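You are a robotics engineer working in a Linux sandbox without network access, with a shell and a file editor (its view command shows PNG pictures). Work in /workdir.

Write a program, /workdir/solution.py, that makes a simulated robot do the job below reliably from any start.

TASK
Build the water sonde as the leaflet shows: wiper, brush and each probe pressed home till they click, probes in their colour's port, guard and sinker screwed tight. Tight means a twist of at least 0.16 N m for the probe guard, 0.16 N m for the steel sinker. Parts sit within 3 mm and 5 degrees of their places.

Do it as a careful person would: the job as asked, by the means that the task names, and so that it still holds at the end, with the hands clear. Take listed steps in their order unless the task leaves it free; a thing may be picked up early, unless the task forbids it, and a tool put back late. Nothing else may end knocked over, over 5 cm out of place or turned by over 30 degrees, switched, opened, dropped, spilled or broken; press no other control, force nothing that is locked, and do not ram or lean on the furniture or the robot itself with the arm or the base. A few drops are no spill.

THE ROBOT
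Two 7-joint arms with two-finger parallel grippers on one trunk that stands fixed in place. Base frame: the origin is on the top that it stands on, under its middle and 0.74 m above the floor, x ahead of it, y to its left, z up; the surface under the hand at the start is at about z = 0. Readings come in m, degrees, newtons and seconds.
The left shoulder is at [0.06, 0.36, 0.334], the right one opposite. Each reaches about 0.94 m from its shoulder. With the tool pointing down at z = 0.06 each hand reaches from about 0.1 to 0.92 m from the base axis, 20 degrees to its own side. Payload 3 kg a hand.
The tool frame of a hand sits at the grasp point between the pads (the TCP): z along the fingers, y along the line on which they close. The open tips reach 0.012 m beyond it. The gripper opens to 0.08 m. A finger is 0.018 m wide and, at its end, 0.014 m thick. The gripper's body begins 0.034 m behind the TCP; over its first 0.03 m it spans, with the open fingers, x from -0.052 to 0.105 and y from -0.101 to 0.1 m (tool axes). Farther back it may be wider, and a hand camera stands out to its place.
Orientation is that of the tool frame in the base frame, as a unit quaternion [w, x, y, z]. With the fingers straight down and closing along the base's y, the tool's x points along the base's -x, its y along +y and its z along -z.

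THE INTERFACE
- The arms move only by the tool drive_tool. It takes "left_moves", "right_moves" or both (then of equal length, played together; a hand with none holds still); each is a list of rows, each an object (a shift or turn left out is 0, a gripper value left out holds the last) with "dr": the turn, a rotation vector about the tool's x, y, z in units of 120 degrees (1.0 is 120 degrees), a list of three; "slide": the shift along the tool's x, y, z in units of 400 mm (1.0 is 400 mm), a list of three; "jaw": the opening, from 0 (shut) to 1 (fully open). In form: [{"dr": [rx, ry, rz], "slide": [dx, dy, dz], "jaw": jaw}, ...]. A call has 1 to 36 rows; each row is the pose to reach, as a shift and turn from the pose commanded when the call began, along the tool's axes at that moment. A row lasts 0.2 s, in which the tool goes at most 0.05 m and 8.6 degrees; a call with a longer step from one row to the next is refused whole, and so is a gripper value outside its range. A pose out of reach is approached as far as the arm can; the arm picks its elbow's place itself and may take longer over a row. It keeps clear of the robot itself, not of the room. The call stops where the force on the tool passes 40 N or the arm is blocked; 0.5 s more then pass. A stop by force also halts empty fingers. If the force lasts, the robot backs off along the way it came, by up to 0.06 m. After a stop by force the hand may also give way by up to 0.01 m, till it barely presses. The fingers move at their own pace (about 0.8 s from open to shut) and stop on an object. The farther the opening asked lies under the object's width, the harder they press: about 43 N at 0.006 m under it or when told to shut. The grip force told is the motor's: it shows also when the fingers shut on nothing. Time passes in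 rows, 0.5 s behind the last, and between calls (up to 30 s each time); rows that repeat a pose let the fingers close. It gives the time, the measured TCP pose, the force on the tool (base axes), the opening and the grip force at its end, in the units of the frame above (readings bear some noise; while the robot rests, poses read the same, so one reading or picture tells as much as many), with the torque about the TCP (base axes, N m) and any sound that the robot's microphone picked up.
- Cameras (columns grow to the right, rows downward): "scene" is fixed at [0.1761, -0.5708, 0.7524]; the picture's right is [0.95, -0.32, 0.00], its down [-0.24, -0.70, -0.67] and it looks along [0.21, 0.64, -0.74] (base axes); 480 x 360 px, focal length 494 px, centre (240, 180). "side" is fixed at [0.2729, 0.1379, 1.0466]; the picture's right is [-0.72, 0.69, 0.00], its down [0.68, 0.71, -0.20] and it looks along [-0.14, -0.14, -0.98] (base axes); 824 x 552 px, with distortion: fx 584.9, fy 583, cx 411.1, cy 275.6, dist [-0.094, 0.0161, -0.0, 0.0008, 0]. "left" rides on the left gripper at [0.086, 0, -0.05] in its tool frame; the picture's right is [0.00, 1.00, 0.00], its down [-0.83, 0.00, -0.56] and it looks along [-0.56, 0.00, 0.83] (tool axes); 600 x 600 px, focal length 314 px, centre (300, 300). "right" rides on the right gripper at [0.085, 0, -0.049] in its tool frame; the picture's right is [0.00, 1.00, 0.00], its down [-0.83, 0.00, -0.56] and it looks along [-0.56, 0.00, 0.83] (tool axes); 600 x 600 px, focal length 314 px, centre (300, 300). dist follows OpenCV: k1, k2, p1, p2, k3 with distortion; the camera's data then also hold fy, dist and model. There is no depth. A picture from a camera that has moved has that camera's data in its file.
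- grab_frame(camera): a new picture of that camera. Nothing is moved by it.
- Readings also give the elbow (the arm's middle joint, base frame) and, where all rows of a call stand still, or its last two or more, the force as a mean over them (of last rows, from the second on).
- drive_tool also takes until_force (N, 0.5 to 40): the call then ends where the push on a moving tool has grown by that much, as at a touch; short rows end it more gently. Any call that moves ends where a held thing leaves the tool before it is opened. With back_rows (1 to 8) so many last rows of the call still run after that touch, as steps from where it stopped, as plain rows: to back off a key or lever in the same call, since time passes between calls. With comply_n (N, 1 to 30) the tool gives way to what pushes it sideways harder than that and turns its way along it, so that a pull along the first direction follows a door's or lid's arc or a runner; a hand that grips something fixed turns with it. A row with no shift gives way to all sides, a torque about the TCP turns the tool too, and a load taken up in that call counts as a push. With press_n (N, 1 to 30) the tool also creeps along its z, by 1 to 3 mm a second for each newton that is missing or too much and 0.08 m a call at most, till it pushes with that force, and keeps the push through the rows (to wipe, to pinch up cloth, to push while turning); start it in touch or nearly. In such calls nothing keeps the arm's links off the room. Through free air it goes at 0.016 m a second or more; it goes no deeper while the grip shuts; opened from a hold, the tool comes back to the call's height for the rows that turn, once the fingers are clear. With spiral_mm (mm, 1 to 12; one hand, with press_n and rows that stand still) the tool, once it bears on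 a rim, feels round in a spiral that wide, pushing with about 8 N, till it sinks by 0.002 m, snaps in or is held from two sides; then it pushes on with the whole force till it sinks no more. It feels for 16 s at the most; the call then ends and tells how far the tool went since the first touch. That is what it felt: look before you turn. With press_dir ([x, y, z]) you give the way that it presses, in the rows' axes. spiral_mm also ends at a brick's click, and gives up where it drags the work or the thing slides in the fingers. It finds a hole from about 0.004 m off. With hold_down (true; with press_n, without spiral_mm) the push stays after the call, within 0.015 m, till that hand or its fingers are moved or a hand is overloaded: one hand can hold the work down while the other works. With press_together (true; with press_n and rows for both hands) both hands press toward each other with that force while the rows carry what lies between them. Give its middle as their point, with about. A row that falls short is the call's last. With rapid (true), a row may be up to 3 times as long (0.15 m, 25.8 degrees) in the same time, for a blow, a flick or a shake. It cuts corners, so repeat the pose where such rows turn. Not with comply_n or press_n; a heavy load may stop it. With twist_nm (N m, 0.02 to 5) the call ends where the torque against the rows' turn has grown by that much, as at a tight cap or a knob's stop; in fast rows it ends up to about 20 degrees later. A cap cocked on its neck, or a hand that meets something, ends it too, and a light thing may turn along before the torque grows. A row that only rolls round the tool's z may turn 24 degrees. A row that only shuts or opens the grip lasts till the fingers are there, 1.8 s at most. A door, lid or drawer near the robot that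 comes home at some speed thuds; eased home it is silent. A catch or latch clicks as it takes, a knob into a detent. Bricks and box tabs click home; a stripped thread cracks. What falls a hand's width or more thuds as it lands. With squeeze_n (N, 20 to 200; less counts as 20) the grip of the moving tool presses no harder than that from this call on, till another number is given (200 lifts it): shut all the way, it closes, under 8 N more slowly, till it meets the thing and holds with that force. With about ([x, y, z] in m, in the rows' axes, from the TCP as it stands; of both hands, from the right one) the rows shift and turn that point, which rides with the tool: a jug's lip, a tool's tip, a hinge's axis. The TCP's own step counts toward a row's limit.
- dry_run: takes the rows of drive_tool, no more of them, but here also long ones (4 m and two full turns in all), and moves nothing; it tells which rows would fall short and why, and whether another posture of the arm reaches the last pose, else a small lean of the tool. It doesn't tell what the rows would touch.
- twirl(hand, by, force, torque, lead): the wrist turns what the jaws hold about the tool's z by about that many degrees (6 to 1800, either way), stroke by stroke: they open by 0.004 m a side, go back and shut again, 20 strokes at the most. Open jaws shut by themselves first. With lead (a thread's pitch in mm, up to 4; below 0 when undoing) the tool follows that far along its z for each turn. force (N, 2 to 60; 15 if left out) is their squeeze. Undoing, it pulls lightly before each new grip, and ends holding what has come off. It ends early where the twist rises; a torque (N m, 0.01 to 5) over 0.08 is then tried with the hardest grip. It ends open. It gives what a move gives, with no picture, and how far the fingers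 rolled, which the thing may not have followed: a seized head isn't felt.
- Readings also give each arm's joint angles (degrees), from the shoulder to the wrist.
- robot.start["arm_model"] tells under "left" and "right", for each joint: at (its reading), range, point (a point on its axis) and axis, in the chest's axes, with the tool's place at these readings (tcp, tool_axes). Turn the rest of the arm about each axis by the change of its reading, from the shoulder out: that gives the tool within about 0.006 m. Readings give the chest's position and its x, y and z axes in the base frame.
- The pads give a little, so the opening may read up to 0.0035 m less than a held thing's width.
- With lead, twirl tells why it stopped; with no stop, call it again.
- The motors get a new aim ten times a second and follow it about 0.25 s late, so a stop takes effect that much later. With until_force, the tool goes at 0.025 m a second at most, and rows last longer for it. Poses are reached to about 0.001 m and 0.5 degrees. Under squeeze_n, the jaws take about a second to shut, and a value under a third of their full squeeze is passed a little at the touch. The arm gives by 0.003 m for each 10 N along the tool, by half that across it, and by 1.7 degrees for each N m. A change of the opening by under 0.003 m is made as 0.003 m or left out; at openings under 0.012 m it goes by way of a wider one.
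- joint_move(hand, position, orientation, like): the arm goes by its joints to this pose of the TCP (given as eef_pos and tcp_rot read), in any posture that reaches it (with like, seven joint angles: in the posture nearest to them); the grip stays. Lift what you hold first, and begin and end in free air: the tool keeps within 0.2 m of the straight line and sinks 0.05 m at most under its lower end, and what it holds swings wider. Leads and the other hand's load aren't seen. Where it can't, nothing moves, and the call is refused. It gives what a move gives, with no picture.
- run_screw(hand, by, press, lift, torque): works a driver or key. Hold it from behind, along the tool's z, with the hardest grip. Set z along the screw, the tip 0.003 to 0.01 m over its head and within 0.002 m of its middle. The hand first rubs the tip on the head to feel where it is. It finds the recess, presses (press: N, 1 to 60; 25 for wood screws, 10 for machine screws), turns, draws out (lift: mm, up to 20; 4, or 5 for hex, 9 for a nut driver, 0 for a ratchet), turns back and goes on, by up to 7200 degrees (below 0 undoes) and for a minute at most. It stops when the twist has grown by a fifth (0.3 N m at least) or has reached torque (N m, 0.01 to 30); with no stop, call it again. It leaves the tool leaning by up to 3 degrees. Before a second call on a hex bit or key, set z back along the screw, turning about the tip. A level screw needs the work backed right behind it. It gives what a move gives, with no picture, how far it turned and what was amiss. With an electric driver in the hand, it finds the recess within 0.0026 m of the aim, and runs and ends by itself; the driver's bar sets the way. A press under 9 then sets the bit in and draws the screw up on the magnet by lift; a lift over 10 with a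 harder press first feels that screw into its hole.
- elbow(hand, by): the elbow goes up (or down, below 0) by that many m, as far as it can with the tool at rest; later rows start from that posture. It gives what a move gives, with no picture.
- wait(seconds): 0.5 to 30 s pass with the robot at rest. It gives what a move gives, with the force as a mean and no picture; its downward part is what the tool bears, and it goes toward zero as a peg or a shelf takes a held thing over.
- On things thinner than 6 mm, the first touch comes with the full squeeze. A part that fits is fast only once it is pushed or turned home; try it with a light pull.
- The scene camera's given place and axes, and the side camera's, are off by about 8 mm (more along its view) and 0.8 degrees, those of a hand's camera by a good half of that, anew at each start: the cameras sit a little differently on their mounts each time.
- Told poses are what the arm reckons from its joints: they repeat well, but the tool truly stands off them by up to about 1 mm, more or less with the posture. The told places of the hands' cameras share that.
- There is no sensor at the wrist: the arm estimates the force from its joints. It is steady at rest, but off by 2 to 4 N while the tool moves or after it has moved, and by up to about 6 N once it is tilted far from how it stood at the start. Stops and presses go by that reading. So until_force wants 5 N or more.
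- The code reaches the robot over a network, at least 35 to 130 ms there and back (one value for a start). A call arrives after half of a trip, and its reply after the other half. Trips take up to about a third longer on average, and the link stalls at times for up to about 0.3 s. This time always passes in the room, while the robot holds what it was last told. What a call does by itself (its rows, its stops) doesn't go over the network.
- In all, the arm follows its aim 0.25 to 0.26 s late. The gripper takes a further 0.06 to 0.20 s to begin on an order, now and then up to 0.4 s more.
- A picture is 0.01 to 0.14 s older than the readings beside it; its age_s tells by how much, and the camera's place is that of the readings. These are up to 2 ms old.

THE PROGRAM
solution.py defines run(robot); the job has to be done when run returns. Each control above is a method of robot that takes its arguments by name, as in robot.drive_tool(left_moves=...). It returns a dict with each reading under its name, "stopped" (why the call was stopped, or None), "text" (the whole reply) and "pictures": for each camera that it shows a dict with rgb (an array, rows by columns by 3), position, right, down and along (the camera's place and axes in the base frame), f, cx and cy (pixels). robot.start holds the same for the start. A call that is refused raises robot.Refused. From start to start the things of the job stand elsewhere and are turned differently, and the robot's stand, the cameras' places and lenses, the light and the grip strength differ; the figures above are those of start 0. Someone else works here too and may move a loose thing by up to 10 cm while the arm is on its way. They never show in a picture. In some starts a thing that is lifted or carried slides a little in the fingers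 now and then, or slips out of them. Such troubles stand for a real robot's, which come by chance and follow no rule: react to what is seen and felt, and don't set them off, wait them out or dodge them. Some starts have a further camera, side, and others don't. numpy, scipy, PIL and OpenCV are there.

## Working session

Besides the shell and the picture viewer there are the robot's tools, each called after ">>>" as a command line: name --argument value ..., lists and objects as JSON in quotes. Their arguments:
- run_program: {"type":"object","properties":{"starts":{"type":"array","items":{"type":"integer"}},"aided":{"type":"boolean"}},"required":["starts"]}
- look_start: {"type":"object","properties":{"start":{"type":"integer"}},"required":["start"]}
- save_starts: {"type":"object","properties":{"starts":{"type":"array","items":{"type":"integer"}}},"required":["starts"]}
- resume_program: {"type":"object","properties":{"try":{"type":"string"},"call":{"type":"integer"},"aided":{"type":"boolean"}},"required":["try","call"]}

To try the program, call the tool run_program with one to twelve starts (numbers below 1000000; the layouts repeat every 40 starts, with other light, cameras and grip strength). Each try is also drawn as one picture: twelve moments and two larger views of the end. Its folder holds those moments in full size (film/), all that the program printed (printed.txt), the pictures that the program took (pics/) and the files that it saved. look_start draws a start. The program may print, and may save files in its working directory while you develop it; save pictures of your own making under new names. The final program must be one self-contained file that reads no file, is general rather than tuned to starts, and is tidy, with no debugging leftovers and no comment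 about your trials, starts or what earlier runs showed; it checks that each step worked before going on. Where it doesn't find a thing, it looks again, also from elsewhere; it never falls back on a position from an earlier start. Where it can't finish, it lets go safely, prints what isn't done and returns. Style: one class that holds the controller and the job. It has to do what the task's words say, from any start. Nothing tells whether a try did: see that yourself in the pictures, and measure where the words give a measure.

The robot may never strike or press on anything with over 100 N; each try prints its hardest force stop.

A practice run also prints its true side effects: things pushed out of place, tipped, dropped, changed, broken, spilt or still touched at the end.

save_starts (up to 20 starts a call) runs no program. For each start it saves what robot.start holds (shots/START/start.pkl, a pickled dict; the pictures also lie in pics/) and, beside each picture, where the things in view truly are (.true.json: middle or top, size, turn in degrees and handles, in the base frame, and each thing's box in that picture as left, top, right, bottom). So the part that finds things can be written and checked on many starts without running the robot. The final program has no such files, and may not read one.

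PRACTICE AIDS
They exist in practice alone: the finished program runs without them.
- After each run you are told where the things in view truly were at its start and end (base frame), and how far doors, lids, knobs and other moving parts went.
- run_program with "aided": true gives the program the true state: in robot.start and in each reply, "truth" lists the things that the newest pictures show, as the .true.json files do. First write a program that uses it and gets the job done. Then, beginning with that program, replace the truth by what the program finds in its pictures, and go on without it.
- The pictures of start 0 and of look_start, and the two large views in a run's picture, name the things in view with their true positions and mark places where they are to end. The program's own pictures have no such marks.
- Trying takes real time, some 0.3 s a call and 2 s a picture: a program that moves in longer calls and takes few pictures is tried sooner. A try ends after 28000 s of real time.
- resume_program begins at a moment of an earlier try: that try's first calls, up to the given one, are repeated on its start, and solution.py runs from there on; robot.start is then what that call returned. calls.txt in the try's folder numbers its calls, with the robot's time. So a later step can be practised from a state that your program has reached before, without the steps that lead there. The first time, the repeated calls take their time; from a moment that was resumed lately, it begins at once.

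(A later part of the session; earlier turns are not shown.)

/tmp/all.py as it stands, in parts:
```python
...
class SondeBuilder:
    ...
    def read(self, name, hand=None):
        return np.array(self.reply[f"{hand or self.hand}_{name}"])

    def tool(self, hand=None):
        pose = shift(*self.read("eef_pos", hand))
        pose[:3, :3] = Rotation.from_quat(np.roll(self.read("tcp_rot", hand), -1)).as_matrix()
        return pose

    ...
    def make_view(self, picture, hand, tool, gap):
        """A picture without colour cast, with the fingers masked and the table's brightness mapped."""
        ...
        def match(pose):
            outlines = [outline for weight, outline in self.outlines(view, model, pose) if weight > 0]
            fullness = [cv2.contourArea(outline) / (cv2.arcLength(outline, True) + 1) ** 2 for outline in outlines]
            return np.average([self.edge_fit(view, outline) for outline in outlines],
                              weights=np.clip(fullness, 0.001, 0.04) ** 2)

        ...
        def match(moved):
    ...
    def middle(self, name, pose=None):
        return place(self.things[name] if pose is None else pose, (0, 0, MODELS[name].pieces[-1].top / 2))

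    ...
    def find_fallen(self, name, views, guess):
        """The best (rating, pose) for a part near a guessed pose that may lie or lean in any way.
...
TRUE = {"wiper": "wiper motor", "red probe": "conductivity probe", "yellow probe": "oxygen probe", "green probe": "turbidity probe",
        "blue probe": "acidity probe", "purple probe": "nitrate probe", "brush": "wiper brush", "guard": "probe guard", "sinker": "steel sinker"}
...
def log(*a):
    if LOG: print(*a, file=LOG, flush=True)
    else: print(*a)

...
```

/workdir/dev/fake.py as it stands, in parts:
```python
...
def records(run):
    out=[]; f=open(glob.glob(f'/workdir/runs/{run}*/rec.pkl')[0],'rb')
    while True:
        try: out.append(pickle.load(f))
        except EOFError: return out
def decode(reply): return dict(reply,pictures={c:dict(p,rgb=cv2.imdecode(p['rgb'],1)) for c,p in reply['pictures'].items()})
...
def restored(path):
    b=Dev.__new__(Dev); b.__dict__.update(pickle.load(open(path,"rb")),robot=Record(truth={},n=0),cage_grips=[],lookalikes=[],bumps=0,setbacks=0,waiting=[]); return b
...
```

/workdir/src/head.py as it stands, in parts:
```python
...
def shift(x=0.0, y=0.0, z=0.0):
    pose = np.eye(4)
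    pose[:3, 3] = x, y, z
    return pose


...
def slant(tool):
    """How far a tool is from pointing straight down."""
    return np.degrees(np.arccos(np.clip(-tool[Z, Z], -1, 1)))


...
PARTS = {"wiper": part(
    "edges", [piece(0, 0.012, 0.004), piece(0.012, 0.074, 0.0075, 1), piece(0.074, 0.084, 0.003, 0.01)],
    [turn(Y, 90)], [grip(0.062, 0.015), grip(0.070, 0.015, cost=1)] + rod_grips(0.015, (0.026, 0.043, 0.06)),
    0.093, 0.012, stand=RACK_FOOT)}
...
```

```bash
cd /workdir; grep -n "limit at\|passed its" runs/073_start1005/log.txt | cut -c1-260; awk '/===== guard/{f=1} f' runs/073_start1005/log.txt | cut -c1-200 | head -32; echo; awk '/===== brush/{f=1} f' runs/073_start1003/log.txt | cut -c1-200 | head -30
```

```text
193:  #200 t331.6 l 8 {'until_force': 8} p[0.2212 -0.2341 0.0639] F[1 1 0] Tz-0.01 g0.048 q[59 39 18 104 -22 49 -18] stopped in row 5 (left hand): the force on the tool passed its limit at 40 N (the readings are from after the stop); the commanded pose is now 
===== guard after call 184
plan sinker 0 right tilt -12 w 0.042 skew 0 cost 2.8 7.1s
  #186 t312.3 r 9  p[0.3597 -0.1921 0.3297] F[1 1 -0] Tz-0.09 g0.0799 q[40 -21 -8 138 -7 86 -9]
  #189 t314.4 r 7  p[0.2319 -0.0646 0.3304] F[1 0 0] Tz0.00 g0.0799 q[52 -22 5 139 6 85 10]
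find guard [187, 190] r0.72 err[0.3 0.1 -0.9] yaw -108.2 true -26.0 tilt 90
note guard [ 0.2597 -0.1197  0.0421] err[0.3 0.1 -0.9] yaw -108.2 true -26.0 tilt 90
find sinker [187, 190] r0.51 err[0.7 -0.5 0.0] yaw 0.0 true 99.0 tilt 0
note sinker [ 0.4197 -0.2595  0.    ] err[0.7 -0.5 0.0] yaw 0.0 true 99.0 tilt 0
plan guard 0 None 0.0s
plan guard 4 left tilt 80 w 0.0315 skew 0 cost 10.2 1.2s
  #191 t318.6 r 3  p[0.2318 -0.0653 0.4494] F[1 0 0] Tz-0.05 g0.0799 q[51 -24 5 124 6 103 10]
  #192 t321.0 r JM  p[0.4125 -0.6777 0.4671] F[1 1 0] Tz-0.02 g0.0799 q[33 -38 -56 115 -31 87 -2]
  #193 t321.8 l 1  p[0.4131 0.6774 0.4498] F[1 0 -0] Tz-0.18 g0.0799 q[31 -37 -57 118 -31 84 -2]
  #194 t324.6 l JM  p[0.2574 -0.0811 0.4504] F[2 0 -0] Tz-0.10 g0.0799 q[52 -10 15 110 -4 86 -41]
  #196 t327.0 l 9  p[0.2234 -0.2313 0.1916] F[0 2 0] Tz-0.05 g0.048 q[57 26 21 104 -16 61 -22]
hover guard #197 r0.61 d [-0.7 -0.8  0. ] err[-0.5 -0.8 -0.9] yaw -108.2 true -26.0 tilt 90
  #198 t328.4 l 3  p[0.2223 -0.2332 0.0924] F[-2 -2 0] Tz0.15 g0.048 q[59 36 18 104 -21 51 -19]
  #199 t330.1 l 6 {'until_force': 8} p[0.2219 -0.2324 0.0721] F[-0 -1 2] Tz-0.08 g0.048 q[59 38 18 104 -22 49 -18]
  #200 t331.6 l 8 {'until_force': 8} p[0.2212 -0.2341 0.0639] F[1 1 0] Tz-0.01 g0.048 q[59 39 18 104 -22 49 -18] stopped in row 5 (left hand): the force on the tool passed its limit at 40 N (the readi
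RECOVER
  #201 t332.7 l 3  p[0.2220 -0.2334 0.1645] F[0 0 -2] Tz-0.14 g0.048 q[57 29 21 104 -18 58 -21]
plan sinker 0 left tilt 0 w 0.042 skew 0 cost 2.4 7.2s
  #203 t339.3 l 7  p[0.2196 -0.2112 0.3295] F[0 0 0] Tz-0.02 g0.0799 q[57 17 20 95 -5 82 6]
  #206 t341.1 l 5  p[0.3241 -0.1547 0.3304] F[0 1 -2] Tz-0.23 g0.0799 q[48 12 16 102 -5 77 -6]
find guard [204, 207] r0.69 err[1.2 -0.4 -0.9] yaw -108.0 true -18.0 tilt 90
note guard [ 0.1984 -0.1471  0.0421] err[1.2 -0.4 -0.9] yaw -108.0 true -18.0 tilt 90
  #209 t346.9 l 9  p[0.2046 -0.1632 0.1998] F[2 1 2] Tz-0.05 g0.0799 q[50 10 25 128 -7 43 -41]
  #212 t350.3 l 13  p[0.2289 -0.2273 0.1994] F[0 2 0] Tz-0.09 g0.0799 q[45 23 31 112 -15 49 -116]
  #214 t352.6 l 8  p[0.2500 -0.0998 0.4503] F[1 -0 1] Tz-0.11 g0.0799 q[34 -14 30 114 7 78 -138]
  #215 t356.5 l JM  p[0.4132 0.6777 0.4674] F[-0 -0 -0] Tz-0.05 g0.0799 q[32 -38 -56 115 -31 87 -2]
  #216 t358.2 r JM {'by': 0.049217982281898554} p[0.4128 -0.6775 0.4673] F[1 1 0] Tz-0.05 g0.0799 q[-8 -20 -29 117 -9 79 -20]
  #217 t359.0 r 1  p[0.4127 -0.6774 0.4496] F[2 2 1] Tz0.12 g0.0799 q[-8 -20 -30 120 -10 76 -20]

===== brush after call 159
  #161 t274.6 r 11  p[0.4748 -0.0869 0.3301] F[-2 0 2] Tz0.11 g0.0801 q[27 -3 7 120 -1 73 -10]
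  #164 t277.0 r 7  p[0.3490 0.0423 0.3291] F[0 -2 0] Tz-0.01 g0.0801 q[36 -3 18 121 2 72 9]
find brush [162, 165] r0.88 err[0.6 -0.5 -0.3] yaw -9.4 true 171.0 tilt 0
note brush [ 0.4116 -0.0225  0.    ] err[0.6 -0.5 -0.3] yaw -9.4 true 171.0 tilt 0
find sinker [162, 165] r0.57 err[0.4 -0.8 0.0] yaw 0.0 true -75.0 tilt 0
note sinker [ 0.4184 -0.2568  0.    ] err[0.4 -0.8 0.0] yaw 0.0 true -75.0 tilt 0
find guard [162, 165] r0.57 err[-0.7 -0.5 -0.9] yaw -11.4 true 71.0 tilt 90
note guard [ 0.2451 -0.1045  0.0421] err[-0.7 -0.5 -0.9] yaw -11.4 true 71.0 tilt 90
plan brush 0 right tilt 0 w 0.014 skew 0 cost 7.9 0.5s
  #167 t284.2 r 19  p[0.4103 -0.0214 0.0636] F[-2 -2 0] Tz0.02 g0.0302 q[20 22 21 138 -21 22 -112]
hover brush #168 r0.91 d [-0.4  0.7  0. ] err[0.2 0.3 -0.3] yaw -9.4 true 171.0 tilt 0
  #169 t285.9 r 5 {'until_force': 8} p[0.4114 -0.0223 0.0442] F[-2 -1 1] Tz-0.04 g0.0302 q[21 25 19 138 -23 20 -110]
  #170 t288.1 r 8 {'until_force': 8} p[0.4113 -0.0216 0.0151] F[-1 -2 1] Tz-0.07 g0.0302 q[25 30 15 136 -27 17 -107]
  #171 t289.2 r 1  p[0.4114 -0.0219 0.0148] F[-1 -2 1] Tz-0.06 g0.0 q[25 30 15 136 -27 17 -107]
RECOVER
  #172 t290.4 r 1  p[0.4114 -0.0219 0.0148] F[-1 -2 1] Tz-0.07 g0.012 q[25 30 15 136 -27 17 -107]
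  #173 t291.6 r 3  p[0.4111 -0.0219 0.1152] F[-2 -2 -0] Tz0.01 g0.012 q[15 14 28 140 -14 28 -117]
  #175 t296.1 r 19  p[0.4737 -0.0872 0.3297] F[-1 -0 -1] Tz0.00 g0.0801 q[15 -3 19 120 -1 72 -10]
  #178 t298.3 r 7  p[0.3487 0.0433 0.3297] F[-1 -2 0] Tz-0.12 g0.0801 q[24 -4 29 121 3 72 8]
find brush [176, 179] r0.86 err[0.3 -0.9 -0.3] yaw -6.1 true 174.0 tilt 0
note brush [ 0.4493 -0.0669  0.    ] err[0.3 -0.9 -0.3] yaw -6.1 true 174.0 tilt 0
  #181 t304.4 r 11  p[0.4581 -0.0697 0.0694] F[-1 -1 0] Tz0.08 g0.0801 q[23 21 12 138 -11 22 64]
  #184 t305.5 r 1  p[0.4580 -0.0697 0.0887] F[-1 -0 -0] Tz-0.04 g0.0801 q[22 18 13 139 -10 24 63]
  #185 t310.4 r 22  p[0.4476 -0.0716 0.0892] F[0 -1 -0] Tz-0.05 g0.0801 q[-9 22 41 139 -32 28 -85]
  #186 t313.4 r 12  p[0.4417 -0.0742 0.0692] F[-1 -2 3] Tz0.00 g0.0801 q[-19 31 50 138 -50 31 -148]
  #189 t316.8 r 13  p[0.4417 -0.0612 0.0700] F[-2 -2 -0] Tz-0.14 g0.0801 q[-3 25 36 138 -34 26 -78]
find brush [182, 187, 190] r0.91 err[-0.0 -0.4 -0.3] yaw -6.6 true 174.0 tilt 0
find brush [182, 187, 190] r0.79 err[-1.0 -3.5 -1.1] yaw 83.8 true 174.0 tilt 0
find brush [182, 187, 190] r0.39 err[0.2 -0.3 -0.3] yaw 37.8 true 174.0 tilt 0
```

```bash
cd /workdir; awk '/===== wiper/{f=1} f' runs/073_start1009/log.txt | grep -v "^  #[0-9]* t" | cut -c1-170 | head -50
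```

```text
===== wiper after call 42
plan wiper 0 right tilt -35 w 0.015 skew 0 cost 6.6 8.5s
hover wiper #47 r0.61 d [-1.1  1.   0. ] err[-0.4 -0.4 0.0] yaw 0.0 true -74.0 tilt 0
RECOVER
note wiper [ 0.2689 -0.404   0.0605] err[-0.2 -0.0 50.5] yaw 0.0 true -69.0 tilt 0
find purple probe [56, 59] r0.67 err[-0.8 -0.6 0.0] yaw 0.0 true -74.0 tilt 0
note red probe [ 0.2402 -0.3087  0.01  ] err[-0.8 -0.7 0.0] yaw 0.0 true -74.0 tilt 0
note yellow probe [ 0.3169 -0.391   0.01  ] err[-0.1 -1.0 0.0] yaw 0.0 true -74.0 tilt 0
note green probe [ 0.254  -0.3568  0.01  ] err[-1.0 -0.8 0.0] yaw 0.0 true -74.0 tilt 0
note blue probe [ 0.3031 -0.3429  0.01  ] err[0.1 -0.9 0.0] yaw 0.0 true -74.0 tilt 0
note purple probe [ 0.2883 -0.2944  0.01  ] err[-0.7 -0.4 0.0] yaw 0.0 true -74.0 tilt 0
note wiper [ 0.2687 -0.4048  0.01  ] err[-0.3 -0.8 0.0] yaw 0.0 true -69.0 tilt 0
find wiper [56, 59] r0.25 err[-2.2 -6.9 -22.6] yaw 79.6 true -69.0 tilt 0
find wiper [63, 67, 72] r0.36 err[0.5 0.1 0.0] yaw 0.0 true -69.0 tilt 0
find wiper [63, 67, 72] r0.32 err[-7.5 -10.6 -22.6] yaw 62.0 true -69.0 tilt 0
note wiper [ 0.2698 -0.4031  0.0964] err[0.0 0.4 2.4] yaw -148.9 true -69.0 tilt 0
find brush [56, 59] r0.84 err[-0.1 -1.2 -0.3] yaw 110.0 true -70.0 tilt 0
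note brush [ 0.3829 -0.3832  0.    ] err[-0.1 -1.2 -0.3] yaw 110.0 true -70.0 tilt 0
plan wiper 0 None 0.2s
plan wiper 11 right tilt -140 w 0.015 skew 0 cost 12.0 2.7s
hover wiper #75 r0.18 d [-0.2 -1.1  0. ] err[-0.2 -0.7 2.4] yaw -148.9 true -69.0 tilt 0
RECOVER
find purple probe [81, 84] r0.67 err[-0.2 -0.1 0.0] yaw 0.0 true -74.0 tilt 0
note red probe [ 0.2404 -0.3085  0.01  ] err[-0.6 -0.5 0.0] yaw 0.0 true -74.0 tilt 0
note yellow probe [ 0.317  -0.3906  0.01  ] err[0.0 -0.6 0.0] yaw 0.0 true -74.0 tilt 0
note green probe [ 0.254  -0.3563  0.01  ] err[-1.0 -0.3 0.0] yaw 0.0 true -74.0 tilt 0
note blue probe [ 0.3034 -0.3423  0.01  ] err[0.4 -0.3 0.0] yaw 0.0 true -74.0 tilt 0
note purple probe [ 0.2887 -0.2943  0.01  ] err[-0.3 -0.3 0.0] yaw 0.0 true -74.0 tilt 0
note wiper [ 0.2688 -0.4044  0.01  ] err[-0.2 -0.4 0.0] yaw 0.0 true -69.0 tilt 0
find wiper [81, 84] r0.26 err[-1.0 -3.7 -22.6] yaw -101.6 true -69.0 tilt 0
find wiper [88, 93, 98] r0.38 err[0.7 -0.0 0.0] yaw 0.0 true -69.0 tilt 0
find wiper [88, 93, 98] r0.32 err[-6.9 -11.1 -22.6] yaw 61.7 true -69.0 tilt 0
note wiper [ 0.27  -0.403  0.096] err[0.4 0.4 2.0] yaw -134.6 true -69.0 tilt 0
find brush [81, 84] r0.84 err[0.3 -1.4 -0.3] yaw 109.8 true -70.0 tilt 0
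note brush [ 0.3833 -0.3834  0.    ] err[0.3 -1.4 -0.3] yaw 109.8 true -70.0 tilt 0
plan wiper 0 None 0.2s
plan wiper 11 right tilt 130 w 0.015 skew 0 cost 14.0 4.0s
hover wiper #103 r0.69 d [-0.5  0.   0. ] err[-0.2 0.4 2.0] yaw -134.6 true -69.0 tilt 0
  #109 joint_move REFUSED it found no way there; nothing moved
note wiper [ 0.232  -0.8094  0.0215] err[1.9 0.5 -0.9] yaw -179.9 true -107.0 tilt 78
find purple probe [118, 121] r0.00 
find wiper [118, 121] r0.59 err[2.2 1.0 -0.6] yaw 179.6 true -90.0 tilt 90
note wiper [ 0.2332 -0.8094  0.0074] err[2.2 1.0 -0.6] yaw 179.6 true -90.0 tilt 90
find wiper [124, 127, 130] r0.02 err[0.8 36.7 44.0] yaw 0.0 true -90.0 tilt 90
find wiper [124, 127, 130] r0.61 err[0.4 1.2 -0.6] yaw 0.3 true -90.0 tilt 90
note wiper [ 0.1474 -0.809   0.0074] err[0.4 1.2 -0.6] yaw 0.3 true -90.0 tilt 90
find sinker [118, 121] r0.75 err[0.2 0.2 0.0] yaw 0.0 true 115.0 tilt 0
note sinker [ 0.2482 -0.6938  0.    ] err[0.2 0.2 0.0] yaw 0.0 true 115.0 tilt 0
find guard [118, 121] r0.65 err[-0.4 -1.4 -0.9] yaw -164.3 true -82.0 tilt 90
note guard [ 0.4657 -0.6716  0.0421] err[-0.4 -1.4 -0.9] yaw -164.3 true -82.0 tilt 90
```

```bash
cd /workdir; cat > dev/exam.py <<'EOF'
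# exam.py k n RUNGLOB... : re-runs find_fallen on every recorded close look and compares with the truth
import sys; sys.path.insert(0,'/workdir/dev')
from fake import *
import re,os
def cases(run):
    d=glob.glob(f'/workdir/runs/{run}*')[0]; L=open(d+'/log.txt').read().split('\n'); rec=None; state=None; guess={}; seen=set(); things={}
    for i,l in enumerate(L):
        m=re.match(r'===== (.*) after call (\d+)',l)
        if m: state=f'{d}/state_{m[2]}.pkl'
        m=re.match(r'find (.*?) (\[.*?\]) r',l)
        if m and m[2] not in seen and L[i+1].startswith(f'find {m[1]} {m[2]}') and state and os.path.exists(state):
            seen.add(m[2]); rec=rec or records(run); b=restored(state); b.__class__=SondeBuilder; b.refused=[]; V=[]; T=None
            for n in eval(m[2]):
                last=next(r for _,_,r in rec[n::-1] if isinstance(r,dict) and 'left_finger_gap' in r); h=rec[n][1]['camera']; b.reply=last
                V.append(b.make_view(decode(rec[n][2])['pictures'][h],h,b.tool(h),last[h+'_finger_gap']))
                T=next((t for t in rec[n][2].get('truth') or [] if t['name']==TRUE[m[1]]),T)
            if T: yield Record(run=run,name=m[1],b=b,views=V,truth=T,ns=m[2])
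if __name__=='__main__':
    runs=[os.path.basename(d) for g in sys.argv[3:] for d in sorted(glob.glob(f'/workdir/runs/{g}*')) if os.path.exists(d+'/log.txt')]
    for run in runs[int(sys.argv[1])::int(sys.argv[2])]:
        for c in cases(run):
            b,T,name=c.b,c.truth,c.name; b.things.pop(name,None); k=0 if T['tilt']<45 else 1
            guess=shift(*T['centre'][:2])@PARTS[name].rests[k]
            r,p=b.find_fallen(name,c.views,guess)
            if p is None: print(run,name,c.ns,'NONE true tilt',T['tilt'],T['centre'],flush=True); continue
            tilt=180-slant(p); e=norm(b.middle(name,p)-T['centre'])*1e3
            print(run,name,c.ns,f"r{r:.2f} err {e:.0f} tilt {tilt:.0f} true {T['tilt']}",T['centre'],'<<<' if abs(tilt-T['tilt'])>10 or (e>5 and abs(T['tilt']-143)>8) else '',flush=True)
EOF
(OMP_NUM_THREADS=1 /tmp/py /workdir/dev/exam.py 0 2 073 071 062 060 > /tmp/o0 2>&1 &  OMP_NUM_THREADS=1 /tmp/py /workdir/dev/exam.py 1 2 073 071 062 060 > /tmp/o1 2>&1; wait); cat /tmp/o0 /tmp/o1 | sort > /tmp/exam_a; wc -l /tmp/exam_a; grep -v "true [0-9]* \[.*\] $" /tmp/exam_a
```

```text
111 /tmp/exam_a
060_start359 wiper [74, 77, 82] r0.67 err 2 tilt 180 true 0 [0.163, 0.103, 0.052] <<<
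060_start360 guard [298, 301, 305] NONE true tilt 90 [1.013, 0.453, -0.697]
060_start360 guard [353, 356, 359] NONE true tilt 90 [1.013, 0.453, -0.697]
060_start360 guard [370, 377, 380] NONE true tilt 90 [1.013, 0.453, -0.697]
060_start360 guard [418, 421, 425] NONE true tilt 90 [1.013, 0.453, -0.697]
060_start360 guard [469, 473, 477] NONE true tilt 90 [1.013, 0.453, -0.697]
060_start360 guard [486, 489, 492] NONE true tilt 90 [1.013, 0.453, -0.697]
060_start360 guard [535, 539, 545] NONE true tilt 90 [1.013, 0.453, -0.697]
060_start360 guard [555, 558, 562] NONE true tilt 90 [1.013, 0.453, -0.697]
060_start360 guard [574, 577, 581] NONE true tilt 90 [1.013, 0.453, -0.697]
060_start360 guard [633, 639, 643] r0.10 err 742 tilt 90 true 90 [1.013, 0.453, -0.697] <<<
060_start360 guard [670, 676, 680] NONE true tilt 90 [1.013, 0.453, -0.697]
060_start360 guard [690, 693, 697] r0.06 err 740 tilt 90 true 90 [1.013, 0.453, -0.697] <<<
060_start360 guard [741, 744, 747] NONE true tilt 90 [1.013, 0.453, -0.697]
060_start360 guard [757, 760, 763] NONE true tilt 90 [1.013, 0.453, -0.697]
062_start383 guard [244, 247, 251] r0.20 err 29 tilt 90 true 90 [0.011, -0.135, 0.043] <<<
062_start383 guard [295, 298, 302] r0.14 err 12 tilt 90 true 90 [0.011, -0.135, 0.043] <<<
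062_start383 guard [342, 345, 349] r0.14 err 12 tilt 90 true 90 [0.011, -0.135, 0.043] <<<
062_start383 guard [389, 392, 396] r0.12 err 10 tilt 88 true 90 [0.011, -0.135, 0.043] <<<
062_start383 guard [436, 439, 443] r0.15 err 13 tilt 90 true 90 [0.011, -0.135, 0.043] <<<
062_start383 guard [483, 486, 490] r0.11 err 5 tilt 88 true 90 [0.011, -0.135, 0.043] <<<
062_start383 guard [530, 533, 537] r0.13 err 39 tilt 37 true 90 [0.011, -0.135, 0.043] <<<
062_start383 guard [577, 580, 584] r0.16 err 12 tilt 90 true 90 [0.011, -0.135, 0.043] <<<
071_start413 guard [165, 168, 173] NONE true tilt 90 [0.199, 0.376, 0.042]
073_start1001 guard [289, 292, 297] r0.52 err 6 tilt 90 true 90 [0.167, -0.603, 0.043] <<<
073_start1009 wiper [63, 67, 72] r0.65 err 2 tilt 179 true 0 [0.269, -0.404, 0.052] <<<
073_start1009 wiper [88, 93, 98] r0.66 err 2 tilt 179 true 0 [0.269, -0.404, 0.052] <<<
```

```bash
cd /workdir; ls; wc -l src/*.py; cat mk.sh; cat dev/inject.py; cat dev/ed.py
```

```text
dev
mk.sh
mont.py
pics
rs.sh
runs
shots
solution.py
src
start0
tab.py
  238 src/head.py
  705 src/job.py
  275 src/move.py
  358 src/see.py
 1576 total
#!/bin/bash
# mk.sh [dev [extra python line]]
cd /workdir
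cat src/head.py src/move.py src/see.py src/job.py > solution.py
if [ "$1" = dev ]; then cat dev/harness.py >> solution.py; echo "$2" >> solution.py; fi
python -c "import solution" && wc -l solution.py; rm -rf __pycache__

DROPS = {"guard": 3, "sinker": 3}
RATE = 0.09
class Dev(Dev):
    """Practice only: lets go of carried parts at random, to try the recovery."""
    def drive(s, changes, opening=None, **options):
        left = s.__dict__.setdefault("drops", dict(DROPS))
        if s.held and opening is None and not options and left.get(s.held.name) and (s.armed or 0):
            rng = np.random.default_rng(int(s.reply["time"] * 10) + s.robot.n)
            k = rng.geometric(RATE) - 1
            if k < len(changes):
                name = s.held.name; left[name] -= 1
                rows = s.moves([changes[min(i, len(changes) - 1)] for i in range(k + 2)])
                rows[s.hand + "_moves"][max(k - 1, 0)]["jaw"] = min((s.held.grip.width + 0.03) / 0.08, 1)
                s.reply = s.robot.drive_tool(**rows); s.reply = s.robot.wait(seconds=1)
                log("DROP", name, "at", s.load()[:3, 3].round(3), "grip", s.held.grip.width)
                s.note(name, s.load()); s.lost.add(name); s.held = None; s.armed = False
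                raise Dropped()
        return super().drive(changes, opening, **options)
    armed = True
    def put_down(s):
        super().put_down(); s.armed = True
    def offer(s):
        s.armed = True; super().offer()
    def build_in(s, name):
        while True:
            try: return super().build_in(name)
            except Dropped:
                s.rise(min(s.tool()[Z, 3] + 0.1, HIGH)); t = s.robot.truth.get(TRUE[name], {})
                print("dropped", name, "after call", s.robot.n)
                if s.must_wait(name): return s.waiting.append(name)
class Dropped(Exception): pass
def sub(f,a,b):
    s=open(f'/workdir/src/{f}.py').read(); assert s.count(a)==1,(f,s.count(a),a); open(f'/workdir/src/{f}.py','w').write(s.replace(a,b))
def between(f,a,b,new):
    s=open(f'/workdir/src/{f}.py').read(); i=s.index(a); j=s.index(b,i); open(f'/workdir/src/{f}.py','w').write(s[:i]+new+s[j:])
def rep(f,a,b):
    p=f'/workdir/src/{f}.py'; s=open(p).read(); assert s.count(a)==1,(f,a,s.count(a)); open(p,'w').write(s.replace(a,b))
```

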